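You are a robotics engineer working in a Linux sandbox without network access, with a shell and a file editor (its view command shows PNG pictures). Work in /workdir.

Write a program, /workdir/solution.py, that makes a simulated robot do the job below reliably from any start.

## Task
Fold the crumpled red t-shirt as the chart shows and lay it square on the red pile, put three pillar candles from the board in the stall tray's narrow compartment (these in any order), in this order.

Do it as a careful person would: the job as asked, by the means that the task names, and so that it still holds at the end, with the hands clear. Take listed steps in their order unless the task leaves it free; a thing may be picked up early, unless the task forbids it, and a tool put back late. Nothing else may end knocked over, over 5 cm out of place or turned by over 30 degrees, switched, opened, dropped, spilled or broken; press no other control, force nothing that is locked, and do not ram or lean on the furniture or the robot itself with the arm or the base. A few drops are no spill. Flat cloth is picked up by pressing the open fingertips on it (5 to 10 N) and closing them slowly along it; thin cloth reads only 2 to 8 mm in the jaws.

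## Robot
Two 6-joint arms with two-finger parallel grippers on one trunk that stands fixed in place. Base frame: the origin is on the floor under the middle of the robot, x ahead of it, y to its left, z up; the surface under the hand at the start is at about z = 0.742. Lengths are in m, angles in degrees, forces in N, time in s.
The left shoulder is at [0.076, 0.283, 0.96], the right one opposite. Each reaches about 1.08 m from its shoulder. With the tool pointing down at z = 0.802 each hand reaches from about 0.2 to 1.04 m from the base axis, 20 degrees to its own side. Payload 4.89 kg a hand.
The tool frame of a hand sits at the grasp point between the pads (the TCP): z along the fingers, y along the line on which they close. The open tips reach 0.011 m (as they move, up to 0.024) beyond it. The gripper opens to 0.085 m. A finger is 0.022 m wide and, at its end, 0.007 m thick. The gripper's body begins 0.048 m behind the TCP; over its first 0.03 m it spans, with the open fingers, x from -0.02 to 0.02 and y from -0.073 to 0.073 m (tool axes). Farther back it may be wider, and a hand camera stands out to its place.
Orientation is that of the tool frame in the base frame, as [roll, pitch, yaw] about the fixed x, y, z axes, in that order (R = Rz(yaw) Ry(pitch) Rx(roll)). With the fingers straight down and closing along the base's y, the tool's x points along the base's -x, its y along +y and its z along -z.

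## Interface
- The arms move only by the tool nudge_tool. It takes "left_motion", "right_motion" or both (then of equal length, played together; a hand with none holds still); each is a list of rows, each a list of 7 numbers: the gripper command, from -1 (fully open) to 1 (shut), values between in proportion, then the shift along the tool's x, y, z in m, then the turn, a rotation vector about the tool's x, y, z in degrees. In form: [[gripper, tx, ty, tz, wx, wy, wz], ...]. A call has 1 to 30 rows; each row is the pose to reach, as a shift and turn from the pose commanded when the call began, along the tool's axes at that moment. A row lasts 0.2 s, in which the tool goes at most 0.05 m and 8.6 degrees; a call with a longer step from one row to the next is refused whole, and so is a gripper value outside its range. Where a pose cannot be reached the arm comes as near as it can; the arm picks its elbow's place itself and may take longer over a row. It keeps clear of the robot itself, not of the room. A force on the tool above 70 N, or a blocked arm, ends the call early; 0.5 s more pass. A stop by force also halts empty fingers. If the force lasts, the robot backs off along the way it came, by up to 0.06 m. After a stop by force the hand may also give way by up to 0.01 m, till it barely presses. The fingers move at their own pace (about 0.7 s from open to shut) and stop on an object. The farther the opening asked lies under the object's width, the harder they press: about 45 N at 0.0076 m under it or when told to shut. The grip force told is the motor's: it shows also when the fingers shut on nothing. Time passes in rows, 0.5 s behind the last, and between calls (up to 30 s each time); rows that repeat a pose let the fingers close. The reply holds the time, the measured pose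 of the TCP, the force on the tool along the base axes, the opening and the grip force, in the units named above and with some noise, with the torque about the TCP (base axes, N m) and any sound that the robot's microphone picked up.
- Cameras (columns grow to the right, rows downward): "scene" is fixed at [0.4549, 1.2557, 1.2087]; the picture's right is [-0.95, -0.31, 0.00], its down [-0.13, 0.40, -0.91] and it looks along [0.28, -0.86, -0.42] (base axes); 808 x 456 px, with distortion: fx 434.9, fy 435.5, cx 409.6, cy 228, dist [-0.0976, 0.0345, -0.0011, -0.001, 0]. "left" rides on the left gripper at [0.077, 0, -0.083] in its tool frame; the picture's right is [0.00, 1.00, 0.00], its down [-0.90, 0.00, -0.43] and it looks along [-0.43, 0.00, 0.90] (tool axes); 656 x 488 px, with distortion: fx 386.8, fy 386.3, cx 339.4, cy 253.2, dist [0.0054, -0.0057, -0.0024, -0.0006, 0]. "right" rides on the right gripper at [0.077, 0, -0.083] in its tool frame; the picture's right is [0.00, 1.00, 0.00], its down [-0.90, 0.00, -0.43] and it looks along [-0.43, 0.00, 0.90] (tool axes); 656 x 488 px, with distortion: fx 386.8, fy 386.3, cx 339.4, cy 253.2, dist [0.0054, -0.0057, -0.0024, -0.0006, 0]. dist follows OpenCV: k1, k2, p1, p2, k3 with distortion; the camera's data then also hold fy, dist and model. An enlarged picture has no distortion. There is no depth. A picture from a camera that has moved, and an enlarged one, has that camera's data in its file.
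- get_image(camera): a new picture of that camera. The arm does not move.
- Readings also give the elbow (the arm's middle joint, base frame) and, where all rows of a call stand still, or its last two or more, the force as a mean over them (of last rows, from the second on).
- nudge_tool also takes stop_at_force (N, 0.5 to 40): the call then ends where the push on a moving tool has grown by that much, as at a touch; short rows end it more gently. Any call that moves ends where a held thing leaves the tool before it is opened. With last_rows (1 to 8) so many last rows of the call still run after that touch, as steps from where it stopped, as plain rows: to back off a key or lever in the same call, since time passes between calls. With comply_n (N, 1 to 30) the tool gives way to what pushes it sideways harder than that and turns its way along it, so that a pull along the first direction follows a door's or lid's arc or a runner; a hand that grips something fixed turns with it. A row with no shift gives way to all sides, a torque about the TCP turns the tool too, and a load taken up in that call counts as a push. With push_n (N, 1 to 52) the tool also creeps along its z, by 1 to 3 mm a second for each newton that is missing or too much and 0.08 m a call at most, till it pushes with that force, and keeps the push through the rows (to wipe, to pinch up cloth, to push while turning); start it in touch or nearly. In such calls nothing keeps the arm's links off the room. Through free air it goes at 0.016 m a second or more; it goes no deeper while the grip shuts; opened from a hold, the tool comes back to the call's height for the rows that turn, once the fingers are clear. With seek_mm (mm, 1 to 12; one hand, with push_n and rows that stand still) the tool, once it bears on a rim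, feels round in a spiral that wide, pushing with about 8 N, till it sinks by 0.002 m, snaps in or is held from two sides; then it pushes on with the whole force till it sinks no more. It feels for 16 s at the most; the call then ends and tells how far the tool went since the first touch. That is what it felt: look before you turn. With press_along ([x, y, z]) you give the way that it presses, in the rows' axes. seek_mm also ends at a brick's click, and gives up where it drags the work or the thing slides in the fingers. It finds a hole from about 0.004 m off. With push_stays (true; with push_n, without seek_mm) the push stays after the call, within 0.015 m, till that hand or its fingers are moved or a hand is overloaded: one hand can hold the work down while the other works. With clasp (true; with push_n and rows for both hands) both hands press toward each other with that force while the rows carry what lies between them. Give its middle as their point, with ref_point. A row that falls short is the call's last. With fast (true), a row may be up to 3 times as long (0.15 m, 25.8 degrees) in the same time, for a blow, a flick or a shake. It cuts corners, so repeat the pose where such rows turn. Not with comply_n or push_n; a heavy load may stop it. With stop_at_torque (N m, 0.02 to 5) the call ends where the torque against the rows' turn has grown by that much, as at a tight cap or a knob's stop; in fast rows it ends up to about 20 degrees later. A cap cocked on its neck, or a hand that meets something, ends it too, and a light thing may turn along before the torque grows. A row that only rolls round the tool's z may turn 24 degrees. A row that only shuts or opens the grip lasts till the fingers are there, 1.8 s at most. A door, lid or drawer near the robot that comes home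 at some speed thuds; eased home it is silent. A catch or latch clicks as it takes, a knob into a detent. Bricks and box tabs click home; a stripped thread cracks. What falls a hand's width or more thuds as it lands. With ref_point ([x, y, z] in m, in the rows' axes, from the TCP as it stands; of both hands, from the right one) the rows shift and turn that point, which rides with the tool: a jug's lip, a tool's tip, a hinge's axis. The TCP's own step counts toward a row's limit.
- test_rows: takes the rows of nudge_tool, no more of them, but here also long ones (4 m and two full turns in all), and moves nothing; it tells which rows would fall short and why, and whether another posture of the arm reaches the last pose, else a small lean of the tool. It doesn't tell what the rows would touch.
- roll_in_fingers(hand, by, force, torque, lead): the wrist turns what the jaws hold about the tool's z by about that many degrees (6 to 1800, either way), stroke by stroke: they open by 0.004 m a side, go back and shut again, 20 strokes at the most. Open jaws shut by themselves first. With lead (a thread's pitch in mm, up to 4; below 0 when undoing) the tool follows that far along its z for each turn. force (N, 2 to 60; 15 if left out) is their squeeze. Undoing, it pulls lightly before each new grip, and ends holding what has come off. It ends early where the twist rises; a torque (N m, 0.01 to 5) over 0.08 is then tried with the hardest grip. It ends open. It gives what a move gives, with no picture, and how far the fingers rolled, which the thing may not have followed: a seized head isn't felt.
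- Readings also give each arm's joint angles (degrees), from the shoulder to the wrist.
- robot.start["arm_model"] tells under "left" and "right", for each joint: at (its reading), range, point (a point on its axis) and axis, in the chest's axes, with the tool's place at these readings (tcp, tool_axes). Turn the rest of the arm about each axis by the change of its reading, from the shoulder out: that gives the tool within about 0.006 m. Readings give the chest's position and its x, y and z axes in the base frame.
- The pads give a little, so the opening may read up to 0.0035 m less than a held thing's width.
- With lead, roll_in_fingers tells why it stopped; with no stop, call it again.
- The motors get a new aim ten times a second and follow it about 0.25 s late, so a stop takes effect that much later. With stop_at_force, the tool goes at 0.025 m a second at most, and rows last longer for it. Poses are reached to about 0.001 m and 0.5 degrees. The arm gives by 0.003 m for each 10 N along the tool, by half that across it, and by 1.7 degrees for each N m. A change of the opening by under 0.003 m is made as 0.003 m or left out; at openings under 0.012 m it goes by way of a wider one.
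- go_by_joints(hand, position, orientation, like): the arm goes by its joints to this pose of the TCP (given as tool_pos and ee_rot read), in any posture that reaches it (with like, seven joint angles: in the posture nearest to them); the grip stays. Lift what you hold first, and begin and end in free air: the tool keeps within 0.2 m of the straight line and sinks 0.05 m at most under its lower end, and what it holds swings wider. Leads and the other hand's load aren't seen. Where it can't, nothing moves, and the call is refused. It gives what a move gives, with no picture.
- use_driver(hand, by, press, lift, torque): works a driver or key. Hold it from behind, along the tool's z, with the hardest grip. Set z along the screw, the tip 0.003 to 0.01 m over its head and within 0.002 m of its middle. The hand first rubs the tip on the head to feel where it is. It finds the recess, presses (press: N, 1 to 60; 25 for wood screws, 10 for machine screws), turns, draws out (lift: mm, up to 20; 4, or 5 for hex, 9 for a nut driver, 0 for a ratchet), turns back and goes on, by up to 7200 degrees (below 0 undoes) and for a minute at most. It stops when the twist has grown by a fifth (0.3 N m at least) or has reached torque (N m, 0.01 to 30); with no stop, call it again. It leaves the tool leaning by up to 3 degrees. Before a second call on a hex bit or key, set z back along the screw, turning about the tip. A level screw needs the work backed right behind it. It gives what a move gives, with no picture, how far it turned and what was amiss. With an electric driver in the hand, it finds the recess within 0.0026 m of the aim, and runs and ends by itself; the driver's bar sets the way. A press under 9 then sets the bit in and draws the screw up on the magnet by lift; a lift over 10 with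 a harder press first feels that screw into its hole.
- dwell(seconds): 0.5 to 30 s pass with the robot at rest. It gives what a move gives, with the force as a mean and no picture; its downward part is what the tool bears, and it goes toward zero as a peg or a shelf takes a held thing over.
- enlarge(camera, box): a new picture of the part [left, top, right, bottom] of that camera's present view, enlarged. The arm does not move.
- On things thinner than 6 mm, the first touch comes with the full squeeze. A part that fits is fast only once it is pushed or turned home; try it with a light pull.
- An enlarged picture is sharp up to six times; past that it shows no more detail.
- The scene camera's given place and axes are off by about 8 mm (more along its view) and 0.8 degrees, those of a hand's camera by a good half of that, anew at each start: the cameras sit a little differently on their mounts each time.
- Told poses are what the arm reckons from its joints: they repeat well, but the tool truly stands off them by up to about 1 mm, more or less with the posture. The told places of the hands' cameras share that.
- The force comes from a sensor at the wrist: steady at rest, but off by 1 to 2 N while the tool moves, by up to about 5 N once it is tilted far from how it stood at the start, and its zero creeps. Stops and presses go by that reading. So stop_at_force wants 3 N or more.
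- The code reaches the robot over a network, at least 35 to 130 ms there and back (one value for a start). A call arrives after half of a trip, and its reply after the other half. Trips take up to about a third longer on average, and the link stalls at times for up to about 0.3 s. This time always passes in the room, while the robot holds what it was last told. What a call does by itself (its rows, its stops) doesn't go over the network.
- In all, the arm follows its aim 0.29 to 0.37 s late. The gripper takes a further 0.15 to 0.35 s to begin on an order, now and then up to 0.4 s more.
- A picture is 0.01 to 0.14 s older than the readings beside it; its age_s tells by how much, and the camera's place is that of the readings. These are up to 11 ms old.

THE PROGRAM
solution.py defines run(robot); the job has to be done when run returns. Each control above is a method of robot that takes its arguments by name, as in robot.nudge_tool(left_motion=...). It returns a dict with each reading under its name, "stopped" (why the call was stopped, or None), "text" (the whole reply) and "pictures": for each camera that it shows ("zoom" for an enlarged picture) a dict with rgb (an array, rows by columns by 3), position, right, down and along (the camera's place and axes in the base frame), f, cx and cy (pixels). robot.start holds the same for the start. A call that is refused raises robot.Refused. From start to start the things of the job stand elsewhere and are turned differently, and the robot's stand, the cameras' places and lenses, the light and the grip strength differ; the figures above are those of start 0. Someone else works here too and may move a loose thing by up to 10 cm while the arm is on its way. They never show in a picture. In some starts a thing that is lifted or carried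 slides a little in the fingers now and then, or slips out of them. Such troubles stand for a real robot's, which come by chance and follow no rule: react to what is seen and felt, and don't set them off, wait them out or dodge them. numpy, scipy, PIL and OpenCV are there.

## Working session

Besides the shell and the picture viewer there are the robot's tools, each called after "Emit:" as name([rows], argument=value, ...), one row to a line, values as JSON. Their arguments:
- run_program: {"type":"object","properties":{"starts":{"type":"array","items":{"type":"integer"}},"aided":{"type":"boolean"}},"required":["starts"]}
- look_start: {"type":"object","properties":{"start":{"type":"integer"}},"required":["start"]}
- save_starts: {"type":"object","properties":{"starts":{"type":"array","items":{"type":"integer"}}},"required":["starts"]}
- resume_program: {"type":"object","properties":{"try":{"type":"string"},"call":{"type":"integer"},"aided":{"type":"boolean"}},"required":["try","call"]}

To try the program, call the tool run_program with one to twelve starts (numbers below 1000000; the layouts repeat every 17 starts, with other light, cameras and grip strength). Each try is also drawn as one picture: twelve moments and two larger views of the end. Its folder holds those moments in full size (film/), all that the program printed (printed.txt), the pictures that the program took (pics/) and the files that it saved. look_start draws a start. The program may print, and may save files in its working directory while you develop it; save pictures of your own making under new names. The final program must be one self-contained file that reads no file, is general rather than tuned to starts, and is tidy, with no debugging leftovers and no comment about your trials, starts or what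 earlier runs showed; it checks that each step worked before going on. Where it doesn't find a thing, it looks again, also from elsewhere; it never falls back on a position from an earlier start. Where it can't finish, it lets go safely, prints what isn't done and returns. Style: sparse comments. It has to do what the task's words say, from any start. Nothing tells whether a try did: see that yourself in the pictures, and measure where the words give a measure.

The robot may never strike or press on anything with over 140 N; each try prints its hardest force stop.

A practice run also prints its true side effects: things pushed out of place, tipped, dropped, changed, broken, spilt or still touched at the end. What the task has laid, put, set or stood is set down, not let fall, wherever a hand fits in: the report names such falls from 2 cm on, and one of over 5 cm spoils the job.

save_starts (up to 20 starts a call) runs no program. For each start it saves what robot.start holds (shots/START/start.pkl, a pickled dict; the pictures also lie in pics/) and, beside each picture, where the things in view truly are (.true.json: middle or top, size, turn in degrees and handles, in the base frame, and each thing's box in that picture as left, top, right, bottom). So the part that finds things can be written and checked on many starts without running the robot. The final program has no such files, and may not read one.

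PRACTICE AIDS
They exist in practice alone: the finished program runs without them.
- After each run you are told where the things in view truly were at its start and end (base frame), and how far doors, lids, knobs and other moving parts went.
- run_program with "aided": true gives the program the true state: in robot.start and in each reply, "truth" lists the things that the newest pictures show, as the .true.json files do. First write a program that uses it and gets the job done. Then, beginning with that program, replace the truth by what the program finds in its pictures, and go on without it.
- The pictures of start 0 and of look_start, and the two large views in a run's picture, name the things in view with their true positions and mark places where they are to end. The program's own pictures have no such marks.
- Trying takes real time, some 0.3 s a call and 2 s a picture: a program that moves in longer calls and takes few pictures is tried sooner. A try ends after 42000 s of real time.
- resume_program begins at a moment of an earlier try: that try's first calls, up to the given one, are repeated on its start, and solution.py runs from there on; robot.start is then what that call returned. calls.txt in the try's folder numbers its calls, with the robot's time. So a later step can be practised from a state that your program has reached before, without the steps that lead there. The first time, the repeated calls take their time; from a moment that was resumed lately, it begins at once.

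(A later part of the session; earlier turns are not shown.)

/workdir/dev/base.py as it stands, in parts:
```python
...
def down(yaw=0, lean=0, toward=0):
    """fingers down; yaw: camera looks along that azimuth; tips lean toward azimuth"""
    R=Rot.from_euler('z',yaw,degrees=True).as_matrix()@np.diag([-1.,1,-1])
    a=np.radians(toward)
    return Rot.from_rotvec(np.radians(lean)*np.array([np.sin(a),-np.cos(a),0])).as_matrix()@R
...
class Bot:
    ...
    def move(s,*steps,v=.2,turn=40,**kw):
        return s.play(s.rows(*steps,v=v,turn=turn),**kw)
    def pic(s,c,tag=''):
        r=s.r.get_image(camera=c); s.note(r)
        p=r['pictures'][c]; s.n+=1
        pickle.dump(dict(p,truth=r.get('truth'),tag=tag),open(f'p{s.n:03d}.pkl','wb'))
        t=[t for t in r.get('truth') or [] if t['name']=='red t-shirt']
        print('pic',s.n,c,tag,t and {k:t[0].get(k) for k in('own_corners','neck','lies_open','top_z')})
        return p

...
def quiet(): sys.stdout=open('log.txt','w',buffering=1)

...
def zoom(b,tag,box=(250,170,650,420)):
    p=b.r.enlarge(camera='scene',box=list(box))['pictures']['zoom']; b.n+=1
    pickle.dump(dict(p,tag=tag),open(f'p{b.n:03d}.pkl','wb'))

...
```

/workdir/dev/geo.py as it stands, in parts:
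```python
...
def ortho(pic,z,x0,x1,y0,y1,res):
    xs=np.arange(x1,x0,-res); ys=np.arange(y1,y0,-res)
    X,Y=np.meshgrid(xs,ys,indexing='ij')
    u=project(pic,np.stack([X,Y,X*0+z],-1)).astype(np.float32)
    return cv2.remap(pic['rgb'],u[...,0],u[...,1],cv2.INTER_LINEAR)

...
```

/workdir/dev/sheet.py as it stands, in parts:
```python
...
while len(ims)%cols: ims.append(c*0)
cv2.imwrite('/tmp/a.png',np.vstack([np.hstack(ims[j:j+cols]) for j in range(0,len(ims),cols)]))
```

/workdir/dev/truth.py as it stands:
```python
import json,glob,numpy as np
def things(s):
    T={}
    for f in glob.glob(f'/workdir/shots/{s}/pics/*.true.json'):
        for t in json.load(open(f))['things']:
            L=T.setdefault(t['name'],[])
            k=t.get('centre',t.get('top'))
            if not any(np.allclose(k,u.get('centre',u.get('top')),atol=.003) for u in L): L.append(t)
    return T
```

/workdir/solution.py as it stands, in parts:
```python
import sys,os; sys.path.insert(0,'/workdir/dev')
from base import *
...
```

View /workdir/start0/pics/000_scene.png

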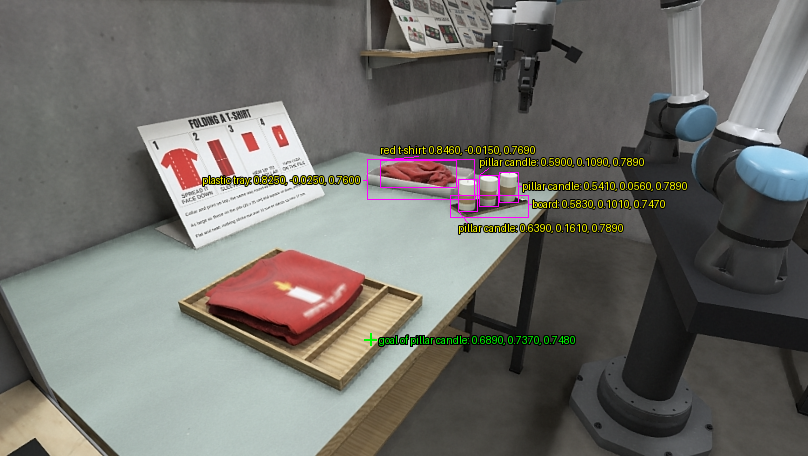

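```bash
cd /workdir && python3 - <<'E'
import sys; sys.path.insert(0,'dev')
from truth import *
import pickle
for s in (0,3,5,8):
    T=things(s)
    print(s)
    for k,v in T.items():
        for t in v: print('  ',{a:b for a,b in t.items() if a not in('box',)})
E
cat runs/032_start37/printed.txt; tail -30 runs/032_start37/log.txt | cut -c1-260
```

```text
0
   {'name': 'red t-shirt', 'centre': [0.846, -0.015, 0.769], 'corners': [[0.743, 0.079, 0.749], [0.716, -0.055, 0.759], [0.842, -0.12, 0.747], [0.94, 0.038, 0.759]], 'top_z': 0.805, 'own_corners': [[0.81, -0.088, 0.747], [0.754, 0.076, 0.748], [0.88, 0.046, 0.747], [0.856, -0.037, 0.747]], 'lies_open': 0.19, 'neck': [0.882, 0.048, 0.748]}
   {'name': 'pillar candle', 'centre': [0.541, 0.056, 0.789], 'size': [0.047, 0.047, 0.075], 'yaw': -43.0, 'tilt': 0, 'foot_top_z': [0.751, 0.826]}
   {'name': 'pillar candle', 'centre': [0.59, 0.109, 0.789], 'size': [0.047, 0.047, 0.075], 'yaw': -43.0, 'tilt': 0, 'foot_top_z': [0.751, 0.826]}
   {'name': 'pillar candle', 'centre': [0.639, 0.161, 0.789], 'size': [0.047, 0.047, 0.075], 'yaw': -43.0, 'tilt': 0, 'foot_top_z': [0.751, 0.826]}
   {'name': "stall tray's narrow compartment", 'top': [0.689, 0.737, 0.748], 'size': [0.232, 0.064], 'yaw': -102.0}
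   {'name': 'board', 'centre': [0.583, 0.101, 0.747], 'size': [0.08, 0.22, 0.009], 'yaw': -43.0, 'tilt': 0, 'foot_top_z': [0.742, 0.751]}
   {'name': 'plastic tray', 'centre': [0.825, -0.025, 0.76], 'size': [0.205, 0.3, 0.036], 'yaw': -98.0, 'tilt': 0, 'foot_top_z': [0.742, 0.778]}
3
   {'name': 'red t-shirt', 'centre': [0.814, -0.25, 0.769], 'corners': [[0.69, -0.187, 0.749], [0.699, -0.323, 0.759], [0.838, -0.353, 0.747], [0.891, -0.174, 0.759]], 'top_z': 0.804, 'own_corners': [[0.799, -0.33, 0.747], [0.701, -0.188, 0.747], [0.83, -0.183, 0.747], [0.83, -0.269, 0.747]], 'lies_open': 0.19, 'neck': [0.832, -0.18, 0.748]}
   {'name': 'pillar candle', 'centre': [0.458, -0.192, 0.788], 'size': [0.047, 0.047, 0.075], 'yaw': 88.0, 'tilt': 0, 'foot_top_z': [0.751, 0.826]}
   {'name': 'pillar candle', 'centre': [0.53, -0.194, 0.788], 'size': [0.047, 0.047, 0.075], 'yaw': 88.0, 'tilt': 0, 'foot_top_z': [0.751, 0.826]}
   {'name': 'pillar candle', 'centre': [0.386, -0.19, 0.788], 'size': [0.047, 0.047, 0.075], 'yaw': 88.0, 'tilt': 0, 'foot_top_z': [0.751, 0.826]}
   {'name': "stall tray's narrow compartment", 'top': [0.419, 0.458, 0.748], 'size': [0.232, 0.064], 'yaw': -89.0}
   {'name': 'board', 'centre': [0.468, -0.192, 0.746], 'size': [0.08, 0.22, 0.009], 'yaw': 88.0, 'tilt': 0, 'foot_top_z': [0.742, 0.751]}
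   {'name': 'plastic tray', 'centre': [0.796, -0.266, 0.76], 'size': [0.205, 0.3, 0.036], 'yaw': -82.0, 'tilt': 0, 'foot_top_z': [0.742, 0.778]}
   {'name': 'folded red t-shirt', 'centre': [0.594, 0.46, 0.779], 'size': [0.215, 0.244, 0.021], 'yaw': -89.0, 'tilt': 0, 'foot_top_z': [0.769, 0.789]}
5
   {'name': 'red t-shirt', 'centre': [0.721, -0.372, 0.762], 'corners': [[0.677, -0.24, 0.743], [0.588, -0.343, 0.753], [0.665, -0.462, 0.741], [0.829, -0.372, 0.753]], 'top_z': 0.798, 'own_corners': [[0.654, -0.418, 0.741], [0.685, -0.248, 0.741], [0.78, -0.336, 0.741], [0.719, -0.396, 0.741]], 'lies_open': 0.19, 'neck': [0.783, -0.335, 0.741]}
   {'name': 'pillar candle', 'centre': [0.501, -0.076, 0.782], 'size': [0.047, 0.047, 0.075], 'yaw': 95.0, 'tilt': 0, 'foot_top_z': [0.745, 0.82]}
   {'name': 'pillar candle', 'centre': [0.573, -0.07, 0.782], 'size': [0.047, 0.047, 0.075], 'yaw': 95.0, 'tilt': 0, 'foot_top_z': [0.745, 0.82]}
   {'name': 'pillar candle', 'centre': [0.429, -0.083, 0.782], 'size': [0.047, 0.047, 0.075], 'yaw': 95.0, 'tilt': 0, 'foot_top_z': [0.745, 0.82]}
   {'name': "stall tray's narrow compartment", 'top': [0.994, 0.524, 0.742], 'size': [0.232, 0.064], 'yaw': -141.0}
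   {'name': 'plastic tray', 'centre': [0.697, -0.371, 0.754], 'size': [0.205, 0.3, 0.036], 'yaw': -127.0, 'tilt': 0, 'foot_top_z': [0.736, 0.772]}
   {'name': 'board', 'centre': [0.511, -0.076, 0.74], 'size': [0.08, 0.22, 0.009], 'yaw': 95.0, 'tilt': 0, 'foot_top_z': [0.736, 0.745]}
8
   {'name': 'red t-shirt', 'centre': [0.823, 0.08, 0.76], 'corners': [[0.697, 0.029, 0.751], [0.828, -0.026, 0.738], [0.913, 0.141, 0.751], [0.713, 0.164, 0.741]], 'top_z': 0.796, 'own_corners': [[0.794, 0.004, 0.739], [0.724, 0.162, 0.739], [0.852, 0.143, 0.738], [0.835, 0.058, 0.738]], 'lies_open': 0.19, 'neck': [0.854, 0.145, 0.739]}
   {'name': 'pillar candle', 'centre': [0.576, 0.126, 0.78], 'size': [0.047, 0.047, 0.075], 'yaw': -56.0, 'tilt': 0, 'foot_top_z': [0.742, 0.817]}
   {'name': 'pillar candle', 'centre': [0.456, 0.046, 0.78], 'size': [0.047, 0.047, 0.075], 'yaw': -56.0, 'tilt': 0, 'foot_top_z': [0.742, 0.817]}
   {'name': 'pillar candle', 'centre': [0.516, 0.086, 0.78], 'size': [0.047, 0.047, 0.075], 'yaw': -56.0, 'tilt': 0, 'foot_top_z': [0.742, 0.817]}
   {'name': "stall tray's narrow compartment", 'top': [0.473, 0.814, 0.739], 'size': [0.232, 0.064], 'yaw': -98.0}
   {'name': 'board', 'centre': [0.508, 0.08, 0.738], 'size': [0.08, 0.22, 0.009], 'yaw': -56.0, 'tilt': 0, 'foot_top_z': [0.733, 0.742]}
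   {'name': 'plastic tray', 'centre': [0.803, 0.068, 0.751], 'size': [0.205, 0.3, 0.036], 'yaw': -93.0, 'tilt': 0, 'foot_top_z': [0.733, 0.769]}
   {'name': 'folded red t-shirt', 'centre': [0.647, 0.79, 0.77], 'size': [0.215, 0.244, 0.021], 'yaw': -97.0, 'tilt': 0, 'foot_top_z': [0.76, 0.781]}
   {'name': 'folded red t-shirt', 'centre': [0.653, 0.787, 0.75], 'size': [0.215, 0.244, 0.021], 'yaw': -98.0, 'tilt': 0, 'foot_top_z': [0.738, 0.762]}
   {'name': 'stall tray', 'centre': [0.616, 0.795, 0.744], 'size': [0.244, 0.364, 0.022], 'yaw': -98.0, 'tilt': 0, 'foot_top_z': [0.733, 0.755]}
[move] t=183.7 real=2 stop=None l: p=[0.6002, 0.2498, 0.9992] F=[-0.4, -0.6, -0.3] w=0.0853 g=0.0 r: p=[0.601, -0.0504, 1.0003] F=[-0.3, -1.1, 0.2] w=0.014 g=0.0 []
[move] t=185.8 real=6 stop=None l: p=[0.5984, 0.1899, 0.7714] F=[0.1, -0.6, 0.9] w=0.0464 g=0.3 r: p=[0.5972, 0.0243, 0.7718] F=[-0.7, -1.4, 1.8] w=0.0461 g=0.6 []
[move] t=187.1 real=18 stop=None l: p=[0.5984, 0.1898, 0.7698] F=[-0.01, -0.48, 3.11] w=0.0464 g=0.4 r: p=[0.5969, 0.0243, 0.7708] F=[-1.16, -1.12, 4.65] w=0.0461 g=0.3 []
[move] t=189.8 real=55 stop=None l: p=[0.5985, 0.1899, 0.7724] F=[0.87, -0.72, 6.64] w=0.0058 g=15.5 r: p=[0.5976, 0.0247, 0.7739] F=[-0.55, -0.49, 5.68] w=0.0076 g=14.4 []
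{'left': np.float64(0.316), 'right': np.float64(0.219)}
[move] t=192.0 real=87 stop=None l: p=[0.6001, 0.19, 0.8855] F=[0.1, -0.4, -0.8] w=0.005 g=15.6 r: p=[0.5992, 0.0225, 0.8852] F=[-0.3, -0.4, -0.7] w=0.0068 g=13.4 []
{'left': np.float64(0.23), 'right': np.float64(0.146)}
[move] t=194.2 real=108 stop=None l: p=[0.6, 0.1899, 1.0686] F=[-0.16, -0.5, -0.43] w=0.005 g=15.2 r: p=[0.5992, 0.0231, 1.0681] F=[-0.41, -0.67, -0.36] w=0.0068 g=13.3 []
pic 3 scene  {'own_corners': [[0.596, 0.195, 0.847], [0.604, 0.058, 0.839], [0.574, 0.099, 0.876], [0.579, 0.108, 0.864]], 'neck': [0.623, 0.094, 0.809], 'lies_open': 0.1, 'top_z': 1.065}
{'left': np.float64(0.179), 'right': np.float64(0.073)}
{'left': np.float64(0.145), 'right': np.float64(0.035)}
[move] t=197.6 real=148 stop=None l: p=[0.7359, 0.5437, 1.0676] F=[0.16, -1.77, -0.17] w=0.005 g=15.6 r: p=[0.731, 0.3571, 1.0562] F=[1.76, 0.43, 0.56] w=0.0068 g=13.0 []
pic 5 scene  {'own_corners': [[0.732, 0.549, 0.846], [0.762, 0.422, 0.852], [0.724, 0.443, 0.882], [0.714, 0.456, 0.864]], 'neck': [0.774, 0.442, 0.817], 'lies_open': 0.11, 'top_z': 1.07}
{'left': np.float64(0.163), 'right': np.float64(0.04)}
{'left': np.float64(0.249), 'right': np.float64(0.084)}
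{'left': np.float64(0.416), 'right': np.float64(0.118)}
[move] t=200.1 real=174 stop=None l: p=[0.5733, 0.5422, 0.9432] F=[0.6, -1.7, -0.5] w=0.005 g=15.4 r: p=[0.5722, 0.3623, 0.9387] F=[0.7, -0.7, 0.1] w=0.0068 g=12.5 []
{'left': np.float64(0.584), 'right': np.float64(0.165)}
{'left': np.float64(0.639), 'right': np.float64(0.175)}
[move] t=202.5 real=203 stop=None l: p=[0.4719, 0.5438, 0.8289] F=[1.0, -2.3, 0.3] w=0.0047 g=24.3 r: p=[0.4706, 0.3648, 0.8248] F=[1.1, 0.0, 0.4] w=0.0065 g=12.6 []
{'left': np.float64(0.637), 'right': np.float64(0.186)}
{'left': np.float64(0.467), 'right': np.float64(0.132)}
[move] t=205.3 real=226 stop=None l: p=[0.4649, 0.5434, 0.9683] F=[0.3, -0.9, -0.3] w=0.0194 g=0.1 r: p=[0.4644, 0.3653, 0.9653] F=[0.3, -1.3, 0.1] w=0.0194 g=0.0 []
[move] t=210.2 real=228 stop=None r: p=[0.5009, -0.3998, 1.1983] F=[-0.1, -0.3, -0.2] w=0.0194 g=0.1 []
[move] t=213.5 real=231 stop=None l: p=[0.6296, 0.4595, 1.0992] F=[0.6, 0.1, -0.3] w=0.0853 g=0.0 []
pic 9 left top {'own_corners': [[0.663, 0.555, 0.806], [0.666, 0.404, 0.797], [0.631, 0.446, 0.797], [0.643, 0.455, 0.795]], 'neck': [0.72, 0.445, 0.788], 'lies_open': 0.32, 'top_z': 0.827}
```

View /workdir/runs/032_start37/film.png

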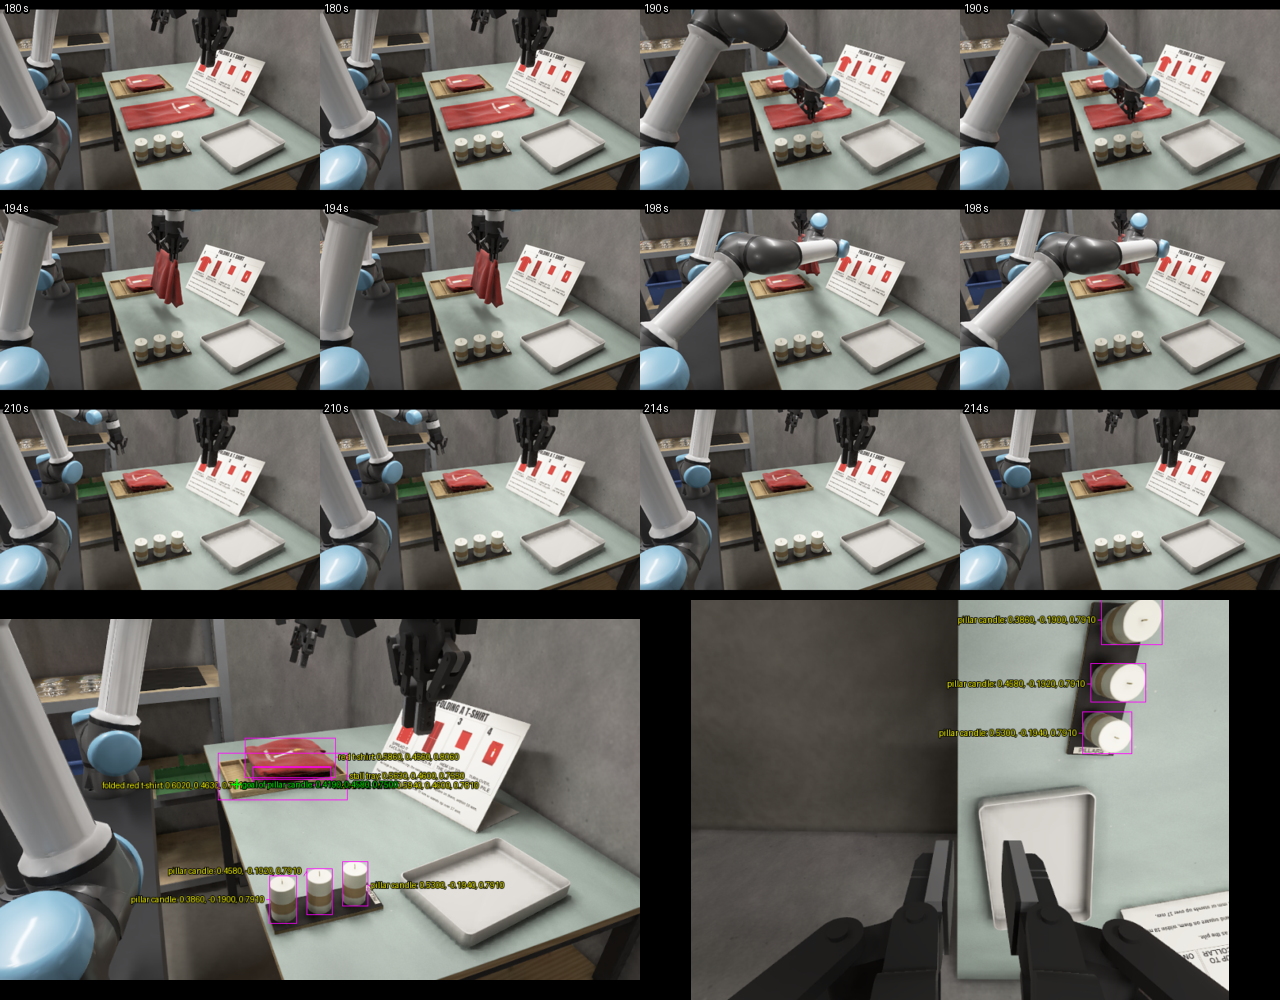

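```bash
cd /workdir && cat > dev/plans.py <<'E'
import sys; sys.path.insert(0,'/workdir/dev')
from truth import *
from geo import *
import pickle
ims=[]
X0,X1,Y0,Y1,res=.0,1.45,-.75,1.15,.003
def px(p): return (int((Y1-p[1])/res),int((X1-p[0])/res))
for s in map(int,sys.argv[1:]):
    st=pickle.load(open(f'/workdir/shots/{s}/start.pkl','rb'))
    T=things(s); zt=T['pillar candle'][0]['foot_top_z'][0]-.009
    im=ortho(st['pictures']['scene'],zt,X0,X1,Y0,Y1,res)[:,:,::-1].copy()
    for k,v in T.items():
        for t in v:
            if 'size' in t:
                c=np.array(t.get('centre',t.get('top')))[:2]; a=np.radians(t['yaw']); R=np.array([[np.cos(a),-np.sin(a)],[np.sin(a),np.cos(a)]])
                P=[px(c+R@(np.array(q)*t['size'][:2]/2)) for q in((1,1),(1,-1),(-1,-1),(-1,1))]
                cv2.polylines(im,[np.array(P)],True,(0,255,255),1)
    for b,c in(((.06,.42),(0,255,0)),((.06,-.42),(255,128,0))):
        for r in(.05,.927,1.05): cv2.circle(im,px(b),int(r/res),c,1)
    cv2.putText(im,str(s),(5,25),0,.9,(255,255,255),2)
    ims.append(im)
while len(ims)%3: ims.append(im*0)
cv2.imwrite('/tmp/a.png',np.vstack([np.hstack(ims[j:j+3]) for j in range(0,len(ims),3)]))
E
python3 dev/plans.py 0 1 2 3 4 5 6 7 8; cp /tmp/a.png /tmp/b.png;  python3 dev/plans.py 9 10 11 12 13 14 15 16
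```

```text
(no output)
```

View /tmp/b.png

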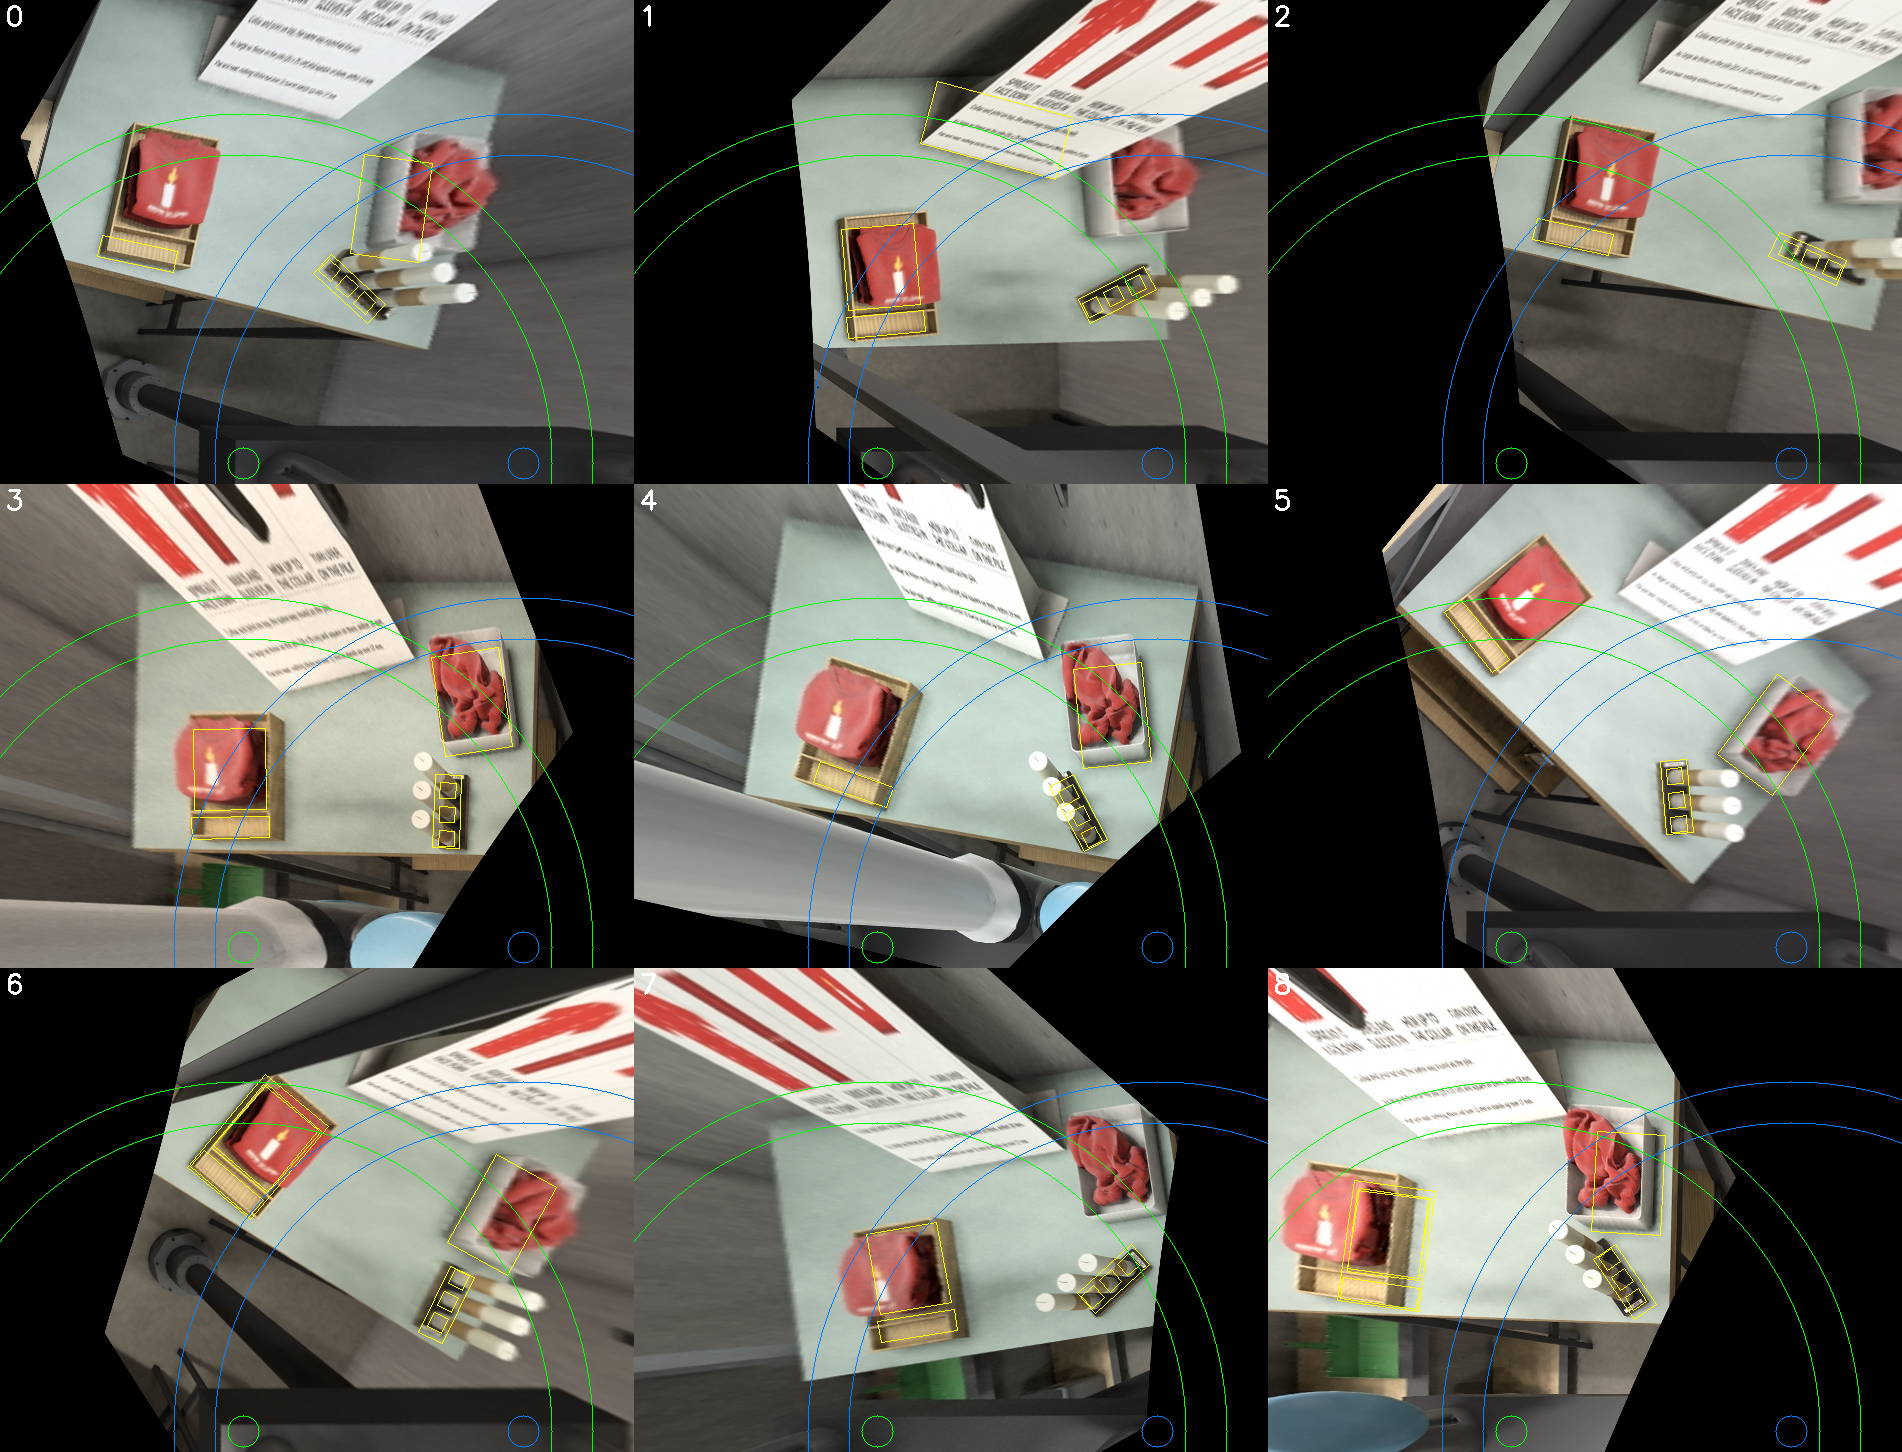

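View /tmp/a.png

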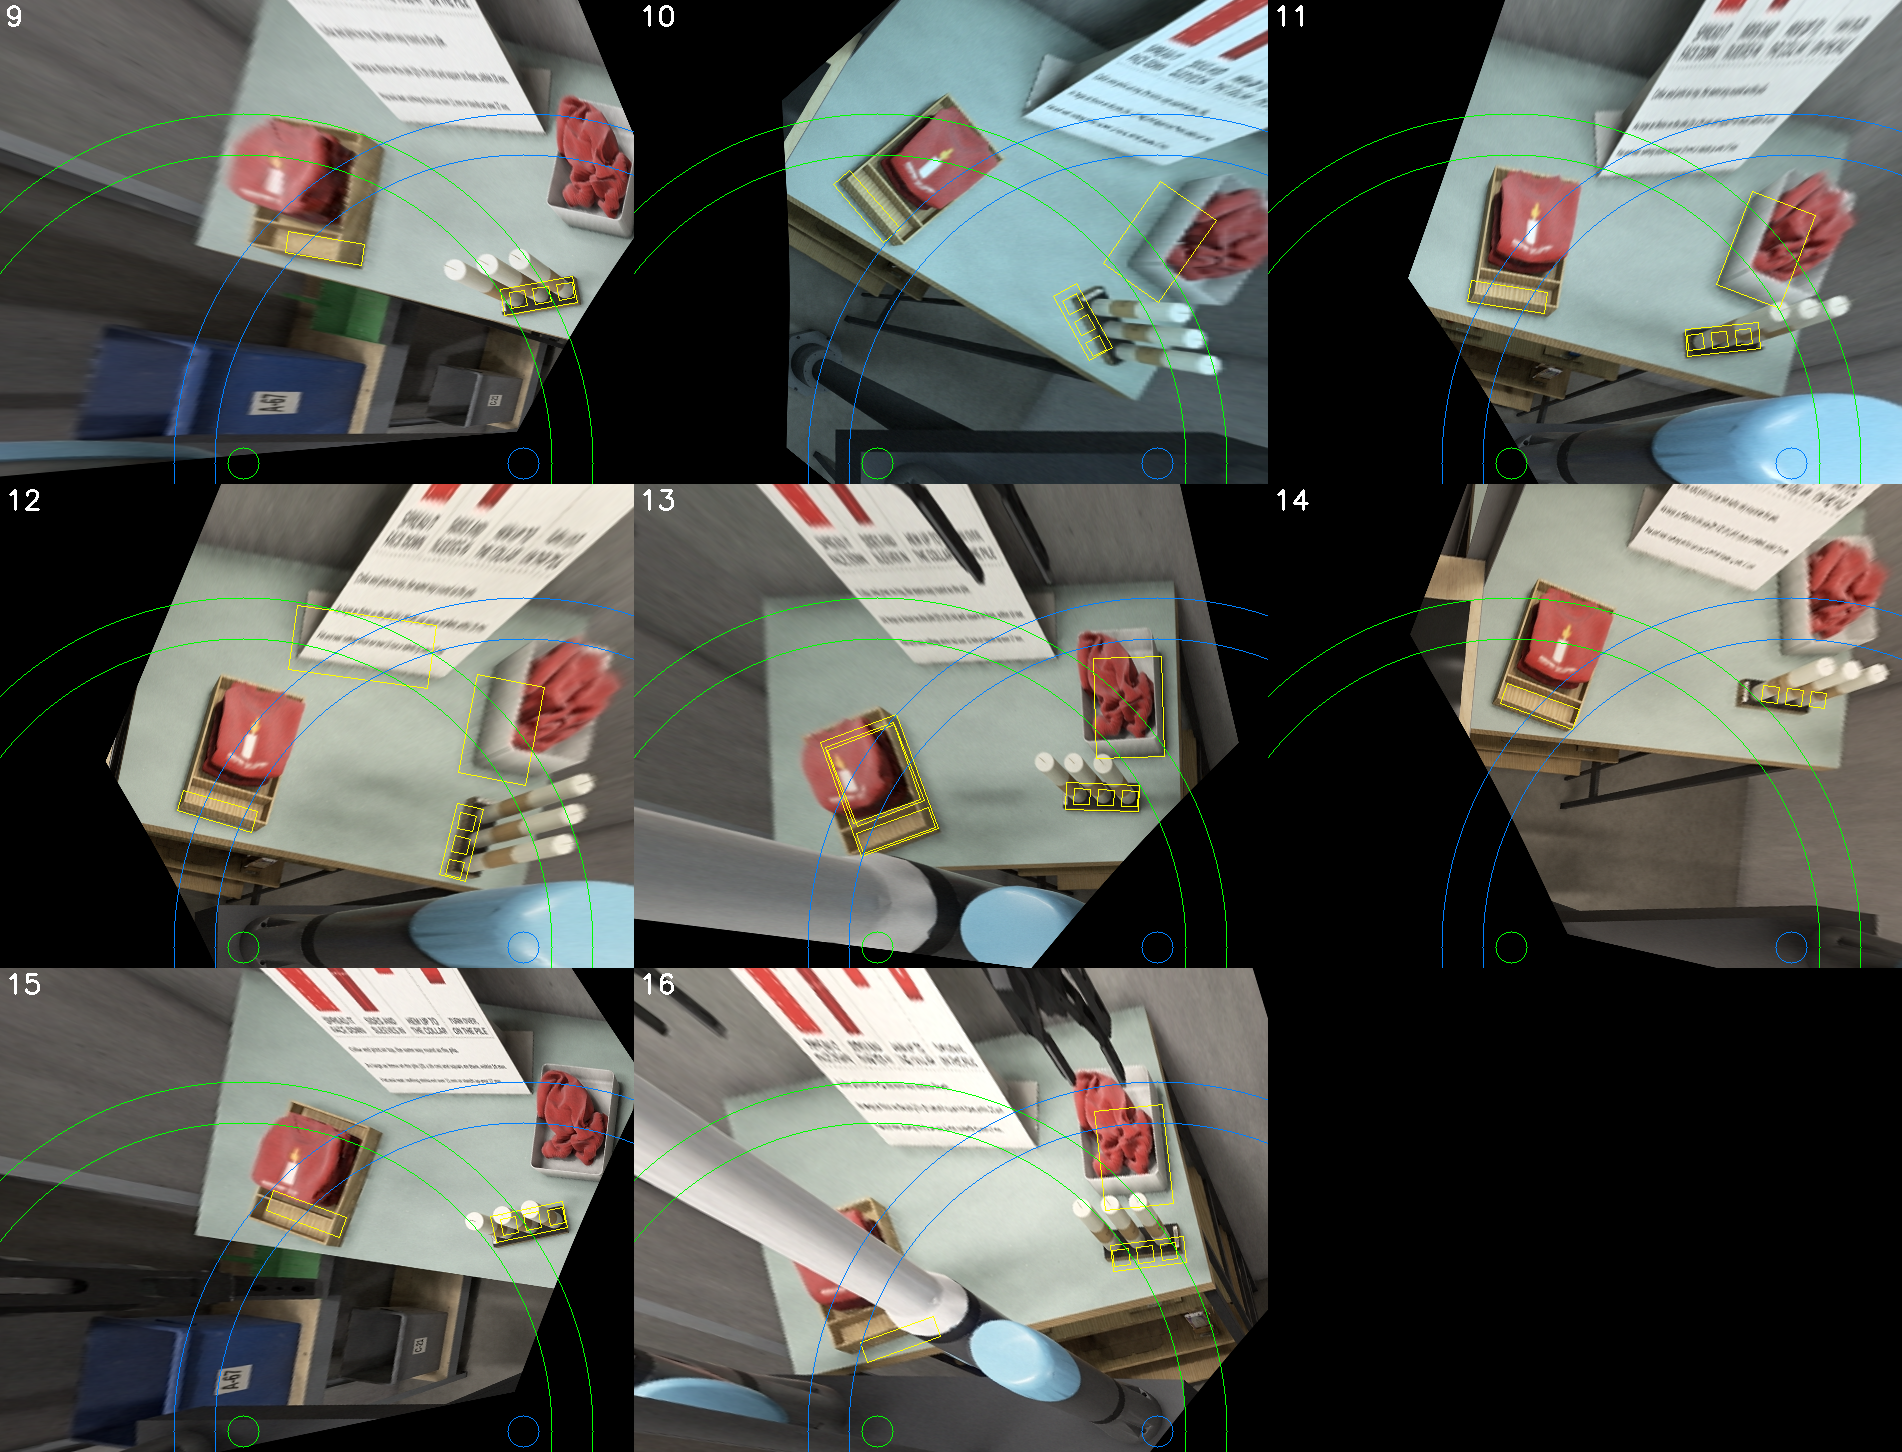

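```bash
cd /workdir && tail -3 runs/032_start37/calls.txt && cat > solution.py <<'E'
import sys,os; sys.path.insert(0,'/workdir/dev')
from base import *
def run(robot):
    quiet()
    b=Bot(robot); zt=.7445; L='left'
    def tr(tag):
        r=robot.get_image(camera='scene')
        print(tag,[(t['name'],t.get('centre',t.get('top')),t.get('yaw'),t.get('tilt')) for t in r['truth'] if t['name'] not in('board','plastic tray')])
    g=np.array([.384,.4575,zt+.008+.024])
    b.move({L:(g+[0,0,.1],down(90),.035)}); b.pic(L,'pre')
    b.move({L:(g,)},{L:(None,None,0)},{'n':2}); b.pic(L,'grip'); tr('grip')
    b.move({L:(g+[0,-.2,0],)},v=.1); tr('moved'); b.pic(L,'moved')
    b.move({L:(g+[-.06,-.2,0],down(60))},v=.1,turn=20); tr('turned'); b.pic('scene','turned')
    b.move({L:(g,down(90))},v=.1,turn=20); tr('back')
    b.move({L:(None,None,.035)},{L:(g+[0,0,.1],)},{L:([.5,.6,1.1],)}); tr('free')
    R='right'
    for c,y,lean in(((.53,-.194),.53,35),((.458,-.192),.458,25),((.386,-.19),.386,0)):
        c=np.array([*c,zt+.009+.055]); Rg=down(0,lean,0) if 0 else down(10,lean,10)
        b.move({R:(c+[0,0,.14],Rg,.075)}); b.pic(R,'pre')
        b.move({R:(c-.06*Rg[:,2],)},{R:(c,)},{R:(None,None,.042)},{'n':2})
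        t=np.array([.419,y,zt+.006+.055]); Rp=down(55,lean,55)
        b.move({R:(c+[0,0,.12],)},{R:(t+[0,0,.11],Rp)},{R:(t+[0,0,.012],)}); b.pic(R,'over')
        b.move({R:(t-[0,0,.006],)},stop_at_force=4)
        b.move({R:(None,None,.06)},{'n':2},{R:(b.p[R]+[0,0,.12],)}); tr('candle')
    b.move({R:([.5,-.2,1.1],down(0))}); zoom(b,'end',(230,140,450,280))
E
```

```text
106 210.3 s enlarge
107 213.5 s nudge_tool
108 213.6 s get_image
```

Emit:
resume_program(try="032_start37", call=108, aided=true)

```text
start 37: the program ran to its end; ended at 286 s after 41 calls; force stops 0; side effects: none; picture: runs/033_start37/film.png
truly, at the start (base frame, m): red t-shirt middle [0.814, -0.25, 0.771], its own corners (two of the hem, then the upper outer ends) [[0.799, -0.33, 0.75], [0.701, -0.188, 0.75], [0.83, -0.183, 0.749], [0.83, -0.269, 0.749]], the middle of its top edge [0.832, -0.18, 0.75], 19% lying open; pillar candle middle [0.458, -0.192, 0.791], turned 88.0 degrees; stall tray's narrow compartment top [0.419, 0.458, 0.75], turned -89.0 degrees; pillar candle middle [0.53, -0.194, 0.791], turned 88.0 degrees; pillar candle middle [0.386, -0.19, 0.791], turned 88.0 degrees; folding chart middle [0.972, 0.158, 0.877], turned -77.0 degrees; plastic tray middle [0.796, -0.266, 0.762], turned -82.0 degrees; folded red t-shirt middle [0.594, 0.46, 0.781], turned -89.0 degrees; board middle [0.468, -0.192, 0.749], turned 88.0 degrees
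truly, at the end (base frame, m): red t-shirt middle [0.588, 0.443, 0.806], its own corners (two of the hem, then the upper outer ends) [[0.669, 0.537, 0.806], [0.665, 0.387, 0.797], [0.632, 0.431, 0.797], [0.645, 0.439, 0.795]], the middle of its top edge [0.72, 0.426, 0.788], 33% lying open; pillar candle middle [0.42, 0.53, 0.788], turned 133.0 degrees; pillar candle middle [0.42, 0.457, 0.788], turned 133.0 degrees; pillar candle middle [0.419, 0.386, 0.788], turned 134.0 degrees; board middle [0.468, -0.192, 0.749], turned 88.0 degrees; folded red t-shirt middle [0.596, 0.446, 0.781], turned -92.0 degrees; folded red t-shirt middle [0.602, 0.447, 0.761], turned -93.0 degrees; stall tray middle [0.565, 0.448, 0.755], turned -92.0 degrees
```

```bash
cd /workdir && cut -c1-620 runs/033*/log.txt; ASP=.75 python3 dev/sheet.py 033 4 480
```

```text
[move] t=216.7 real=2 stop=None l: p=[0.3844, 0.4567, 0.8758] F=[0.6, -0.7, 0.1] w=0.0349 g=0.0 []
pic 1 left pre {'own_corners': [[0.663, 0.555, 0.806], [0.666, 0.404, 0.797], [0.631, 0.446, 0.797], [0.643, 0.455, 0.795]], 'neck': [0.72, 0.445, 0.788], 'lies_open': 0.32, 'top_z': 0.827}
[move] t=219.7 real=9 stop=None l: p=[0.3841, 0.458, 0.7766] F=[0.28, -0.94, 0.25] w=0.0061 g=24.2 []
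pic 2 left grip {'own_corners': [[0.663, 0.555, 0.806], [0.666, 0.404, 0.797], [0.631, 0.446, 0.797], [0.643, 0.455, 0.795]], 'neck': [0.72, 0.445, 0.788], 'lies_open': 0.32, 'top_z': 0.827}
grip [('red t-shirt', [0.587, 0.456, 0.806], None, None), ('pillar candle', [0.458, -0.192, 0.791], 88.0, 0), ("stall tray's narrow compartment", [0.419, 0.458, 0.75], -89.0, None), ('pillar candle', [0.53, -0.194, 0.791], 88.0, 0), ('pillar candle', [0.386, -0.19, 0.791], 88.0, 0), ('stall tray', [0.563, 0.46, 0.755], -89.0, 0), ('folded red t-shirt', [0.594, 0.46, 0.781], -89.0, 0), ('folded red t-shirt', [0.602, 0.463, 0.761], -90.0, 0)]
[move] t=222.7 real=34 stop=None l: p=[0.3826, 0.2583, 0.7766] F=[0.1, 2.6, 0.0] w=0.0061 g=24.4 []
moved [('red t-shirt', [0.585, 0.257, 0.806], None, None), ('pillar candle', [0.458, -0.192, 0.791], 88.0, 0), ("stall tray's narrow compartment", [0.418, 0.259, 0.75], -89.0, None), ('pillar candle', [0.53, -0.194, 0.791], 88.0, 0), ('pillar candle', [0.386, -0.19, 0.791], 88.0, 0), ('stall tray', [0.562, 0.261, 0.755], -89.0, 0), ('folded red t-shirt', [0.593, 0.261, 0.781], -88.0, 0), ('folded red t-shirt', [0.602, 0.265, 0.761], -90.0, 0)]
pic 3 left moved {'own_corners': [[0.661, 0.357, 0.806], [0.665, 0.207, 0.797], [0.63, 0.248, 0.797], [0.642, 0.257, 0.795]], 'neck': [0.718, 0.248, 0.788], 'lies_open': 0.32, 'top_z': 0.827}
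[move] t=225.2 real=57 stop=None l: p=[0.3254, 0.2573, 0.7765] F=[3.3, 0.9, 2.2] w=0.0061 g=24.6 []
turned [('red t-shirt', [0.499, 0.152, 0.806], None, None), ('pillar candle', [0.458, -0.192, 0.791], 88.0, 0), ("stall tray's narrow compartment", [0.356, 0.24, 0.75], -120.0, None), ('pillar candle', [0.53, -0.194, 0.791], 88.0, 0), ('pillar candle', [0.386, -0.19, 0.791], 88.0, 0), ('stall tray', [0.481, 0.168, 0.755], -120.0, 0), ('folded red t-shirt', [0.508, 0.152, 0.781], -119.0, 0), ('folded red t-shirt', [0.514, 0.154, 0.761], -121.0, 0)]
pic 4 scene turned {'own_corners': [[0.615, 0.199, 0.806], [0.542, 0.067, 0.797], [0.533, 0.122, 0.797], [0.548, 0.123, 0.795]], 'neck': [0.608, 0.076, 0.788], 'lies_open': 0.33, 'top_z': 0.827}
[move] t=228.2 real=67 stop=None l: p=[0.3856, 0.4549, 0.7764] F=[-0.6, -6.5, 7.1] w=0.0061 g=24.2 []
back [('red t-shirt', [0.588, 0.443, 0.806], None, None), ('pillar candle', [0.458, -0.192, 0.791], 88.0, 0), ("stall tray's narrow compartment", [0.421, 0.453, 0.75], -92.0, None), ('pillar candle', [0.53, -0.194, 0.791], 88.0, 0), ('pillar candle', [0.386, -0.19, 0.791], 88.0, 0), ('stall tray', [0.565, 0.448, 0.755], -92.0, 0), ('folded red t-shirt', [0.596, 0.446, 0.781], -92.0, 0), ('folded red t-shirt', [0.602, 0.447, 0.761], -93.0, 0)]
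[move] t=232.4 real=73 stop=None l: p=[0.5033, 0.5997, 1.0976] F=[0.4, -0.9, -0.7] w=0.0349 g=0.1 []
free [('red t-shirt', [0.588, 0.443, 0.806], None, None), ('pillar candle', [0.458, -0.192, 0.791], 88.0, 0), ("stall tray's narrow compartment", [0.421, 0.453, 0.75], -92.0, None), ('pillar candle', [0.53, -0.194, 0.791], 88.0, 0), ('pillar candle', [0.386, -0.19, 0.791], 88.0, 0), ('folded red t-shirt', [0.596, 0.446, 0.781], -92.0, 0), ('folded red t-shirt', [0.602, 0.447, 0.761], -93.0, 0), ('stall tray', [0.565, 0.448, 0.755], -92.0, 0)]
[move] t=235.0 real=75 stop=None r: p=[0.5293, -0.1948, 0.948] F=[-0.7, 0.3, -0.4] w=0.0752 g=0.0 []
pic 5 right pre {'own_corners': [[0.669, 0.537, 0.806], [0.665, 0.387, 0.797], [0.632, 0.431, 0.797], [0.645, 0.439, 0.795]], 'neck': [0.72, 0.426, 0.788], 'lies_open': 0.33, 'top_z': 0.827}
[move] t=238.2 real=77 stop=None r: p=[0.5298, -0.1934, 0.8076] F=[-0.91, -0.01, -0.3] w=0.0464 g=19.4 []
[move] t=244.1 real=83 stop=None r: p=[0.4197, 0.5296, 0.8182] F=[0.0, -1.4, -0.9] w=0.0464 g=19.7 []
pic 6 right over {'own_corners': [[0.669, 0.537, 0.806], [0.665, 0.387, 0.797], [0.632, 0.431, 0.797], [0.645, 0.439, 0.795]], 'neck': [0.72, 0.426, 0.788], 'lies_open': 0.33, 'top_z': 0.827}
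[move] t=245.7 real=85 stop=stopped in row 1 (right hand): the force on the tool changed by as much as was asked; the commanded pose now lies on the row's line, as far along as the tool got r: p=[0.4192, 0.5305, 0.8048] F=[0.3, -1.7, 1.1] w=0.0464 g=19.5 ["stopped in row 1 (right hand): the force on the tool changed by as much as was asked; the commanded pose now lies on the row's line, as far along as the tool got"]
[move] t=247.8 real=87 stop=None r: p=[0.4192, 0.5307, 0.9246] F=[0.0, -1.3, -0.3] w=0.0601 g=0.0 []
candle [('red t-shirt', [0.588, 0.443, 0.806], None, None), ('pillar candle', [0.42, 0.53, 0.788], 133.0, 0), ("stall tray's narrow compartment", [0.421, 0.453, 0.75], -92.0, None), ('pillar candle', [0.458, -0.192, 0.791], 88.0, 0), ('pillar candle', [0.386, -0.19, 0.791], 88.0, 0), ('stall tray', [0.565, 0.448, 0.755], -92.0, 0), ('folded red t-shirt', [0.596, 0.446, 0.781], -92.0, 0), ('folded red t-shirt', [0.602, 0.447, 0.761], -93.0, 0)]
[move] t=252.4 real=90 stop=None r: p=[0.4601, -0.192, 0.9479] F=[-0.4, 0.3, -0.5] w=0.0749 g=0.0 []
pic 7 right pre {'own_corners': [[0.669, 0.537, 0.806], [0.665, 0.387, 0.797], [0.632, 0.431, 0.797], [0.645, 0.439, 0.795]], 'neck': [0.72, 0.426, 0.788], 'lies_open': 0.33, 'top_z': 0.827}
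[move] t=255.7 real=93 stop=None r: p=[0.4583, -0.1928, 0.8088] F=[-0.64, -0.34, 0.07] w=0.0464 g=18.5 []
[move] t=261.0 real=98 stop=None r: p=[0.4205, 0.4583, 0.8181] F=[0.1, -0.9, -0.5] w=0.0464 g=19.2 []
pic 8 right over {'own_corners': [[0.669, 0.537, 0.806], [0.665, 0.387, 0.797], [0.632, 0.431, 0.797], [0.645, 0.439, 0.795]], 'neck': [0.72, 0.426, 0.788], 'lies_open': 0.33, 'top_z': 0.827}
[move] t=262.6 real=101 stop=stopped in row 1 (right hand): the force on the tool changed by as much as was asked; the commanded pose now lies on the row's line, as far along as the tool got r: p=[0.4196, 0.4577, 0.8063] F=[0.7, -1.0, 0.9] w=0.0464 g=19.2 ["stopped in row 1 (right hand): the force on the tool changed by as much as was asked; the commanded pose now lies on the row's line, as far along as the tool got"]
[move] t=265.3 real=105 stop=None r: p=[0.4195, 0.4576, 0.9259] F=[-0.5, -0.9, 0.1] w=0.0601 g=0.2 []
candle [('red t-shirt', [0.588, 0.443, 0.806], None, None), ('pillar candle', [0.42, 0.53, 0.788], 133.0, 0), ("stall tray's narrow compartment", [0.421, 0.453, 0.75], -92.0, None), ('pillar candle', [0.42, 0.457, 0.788], 133.0, 0), ('pillar candle', [0.386, -0.19, 0.791], 88.0, 0), ('stall tray', [0.565, 0.448, 0.755], -92.0, 0), ('folded red t-shirt', [0.596, 0.446, 0.781], -92.0, 0), ('folded red t-shirt', [0.602, 0.447, 0.761], -93.0, 0)]
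[move] t=269.5 real=108 stop=None r: p=[0.3838, -0.1895, 0.9487] F=[-0.4, -0.4, -0.1] w=0.0749 g=0.1 []
pic 9 right pre {'own_corners': [[0.669, 0.537, 0.806], [0.665, 0.387, 0.797], [0.632, 0.431, 0.797], [0.645, 0.439, 0.795]], 'neck': [0.72, 0.426, 0.788], 'lies_open': 0.33, 'top_z': 0.827}
[move] t=273.1 real=111 stop=None r: p=[0.3866, -0.1915, 0.8084] F=[-0.23, -0.82, 0.01] w=0.0464 g=19.2 []
[move] t=278.2 real=116 stop=None r: p=[0.4186, 0.3862, 0.817] F=[-1.0, -0.2, -0.7] w=0.0464 g=19.1 []
pic 10 right over {'own_corners': [[0.669, 0.537, 0.806], [0.665, 0.387, 0.797], [0.632, 0.431, 0.797], [0.645, 0.439, 0.795]], 'neck': [0.72, 0.426, 0.788], 'lies_open': 0.33, 'top_z': 0.827}
[move] t=279.6 real=118 stop=stopped in row 1 (right hand): the force on the tool changed by as much as was asked; the commanded pose now lies on the row's line, as far along as the tool got r: p=[0.4191, 0.3866, 0.8106] F=[-0.5, -0.4, 0.7] w=0.0464 g=19.6 ["stopped in row 1 (right hand): the force on the tool changed by as much as was asked; the commanded pose now lies on the row's line, as far along as the tool got"]
[move] t=281.9 real=121 stop=None r: p=[0.4187, 0.3863, 0.9307] F=[-0.6, -0.6, -0.6] w=0.0601 g=0.1 []
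candle [('red t-shirt', [0.588, 0.443, 0.806], None, None), ('pillar candle', [0.42, 0.53, 0.788], 133.0, 0), ('pillar candle', [0.42, 0.457, 0.788], 133.0, 0), ('pillar candle', [0.419, 0.386, 0.788], 134.0, 0), ('stall tray', [0.565, 0.448, 0.755], -92.0, 0), ('folded red t-shirt', [0.596, 0.446, 0.781], -92.0, 0), ('folded red t-shirt', [0.602, 0.447, 0.761], -93.0, 0)]
[move] t=286.0 real=123 stop=None r: p=[0.4998, -0.2011, 1.0985] F=[-0.7, -0.5, -0.1] w=0.0601 g=0.0 []
```

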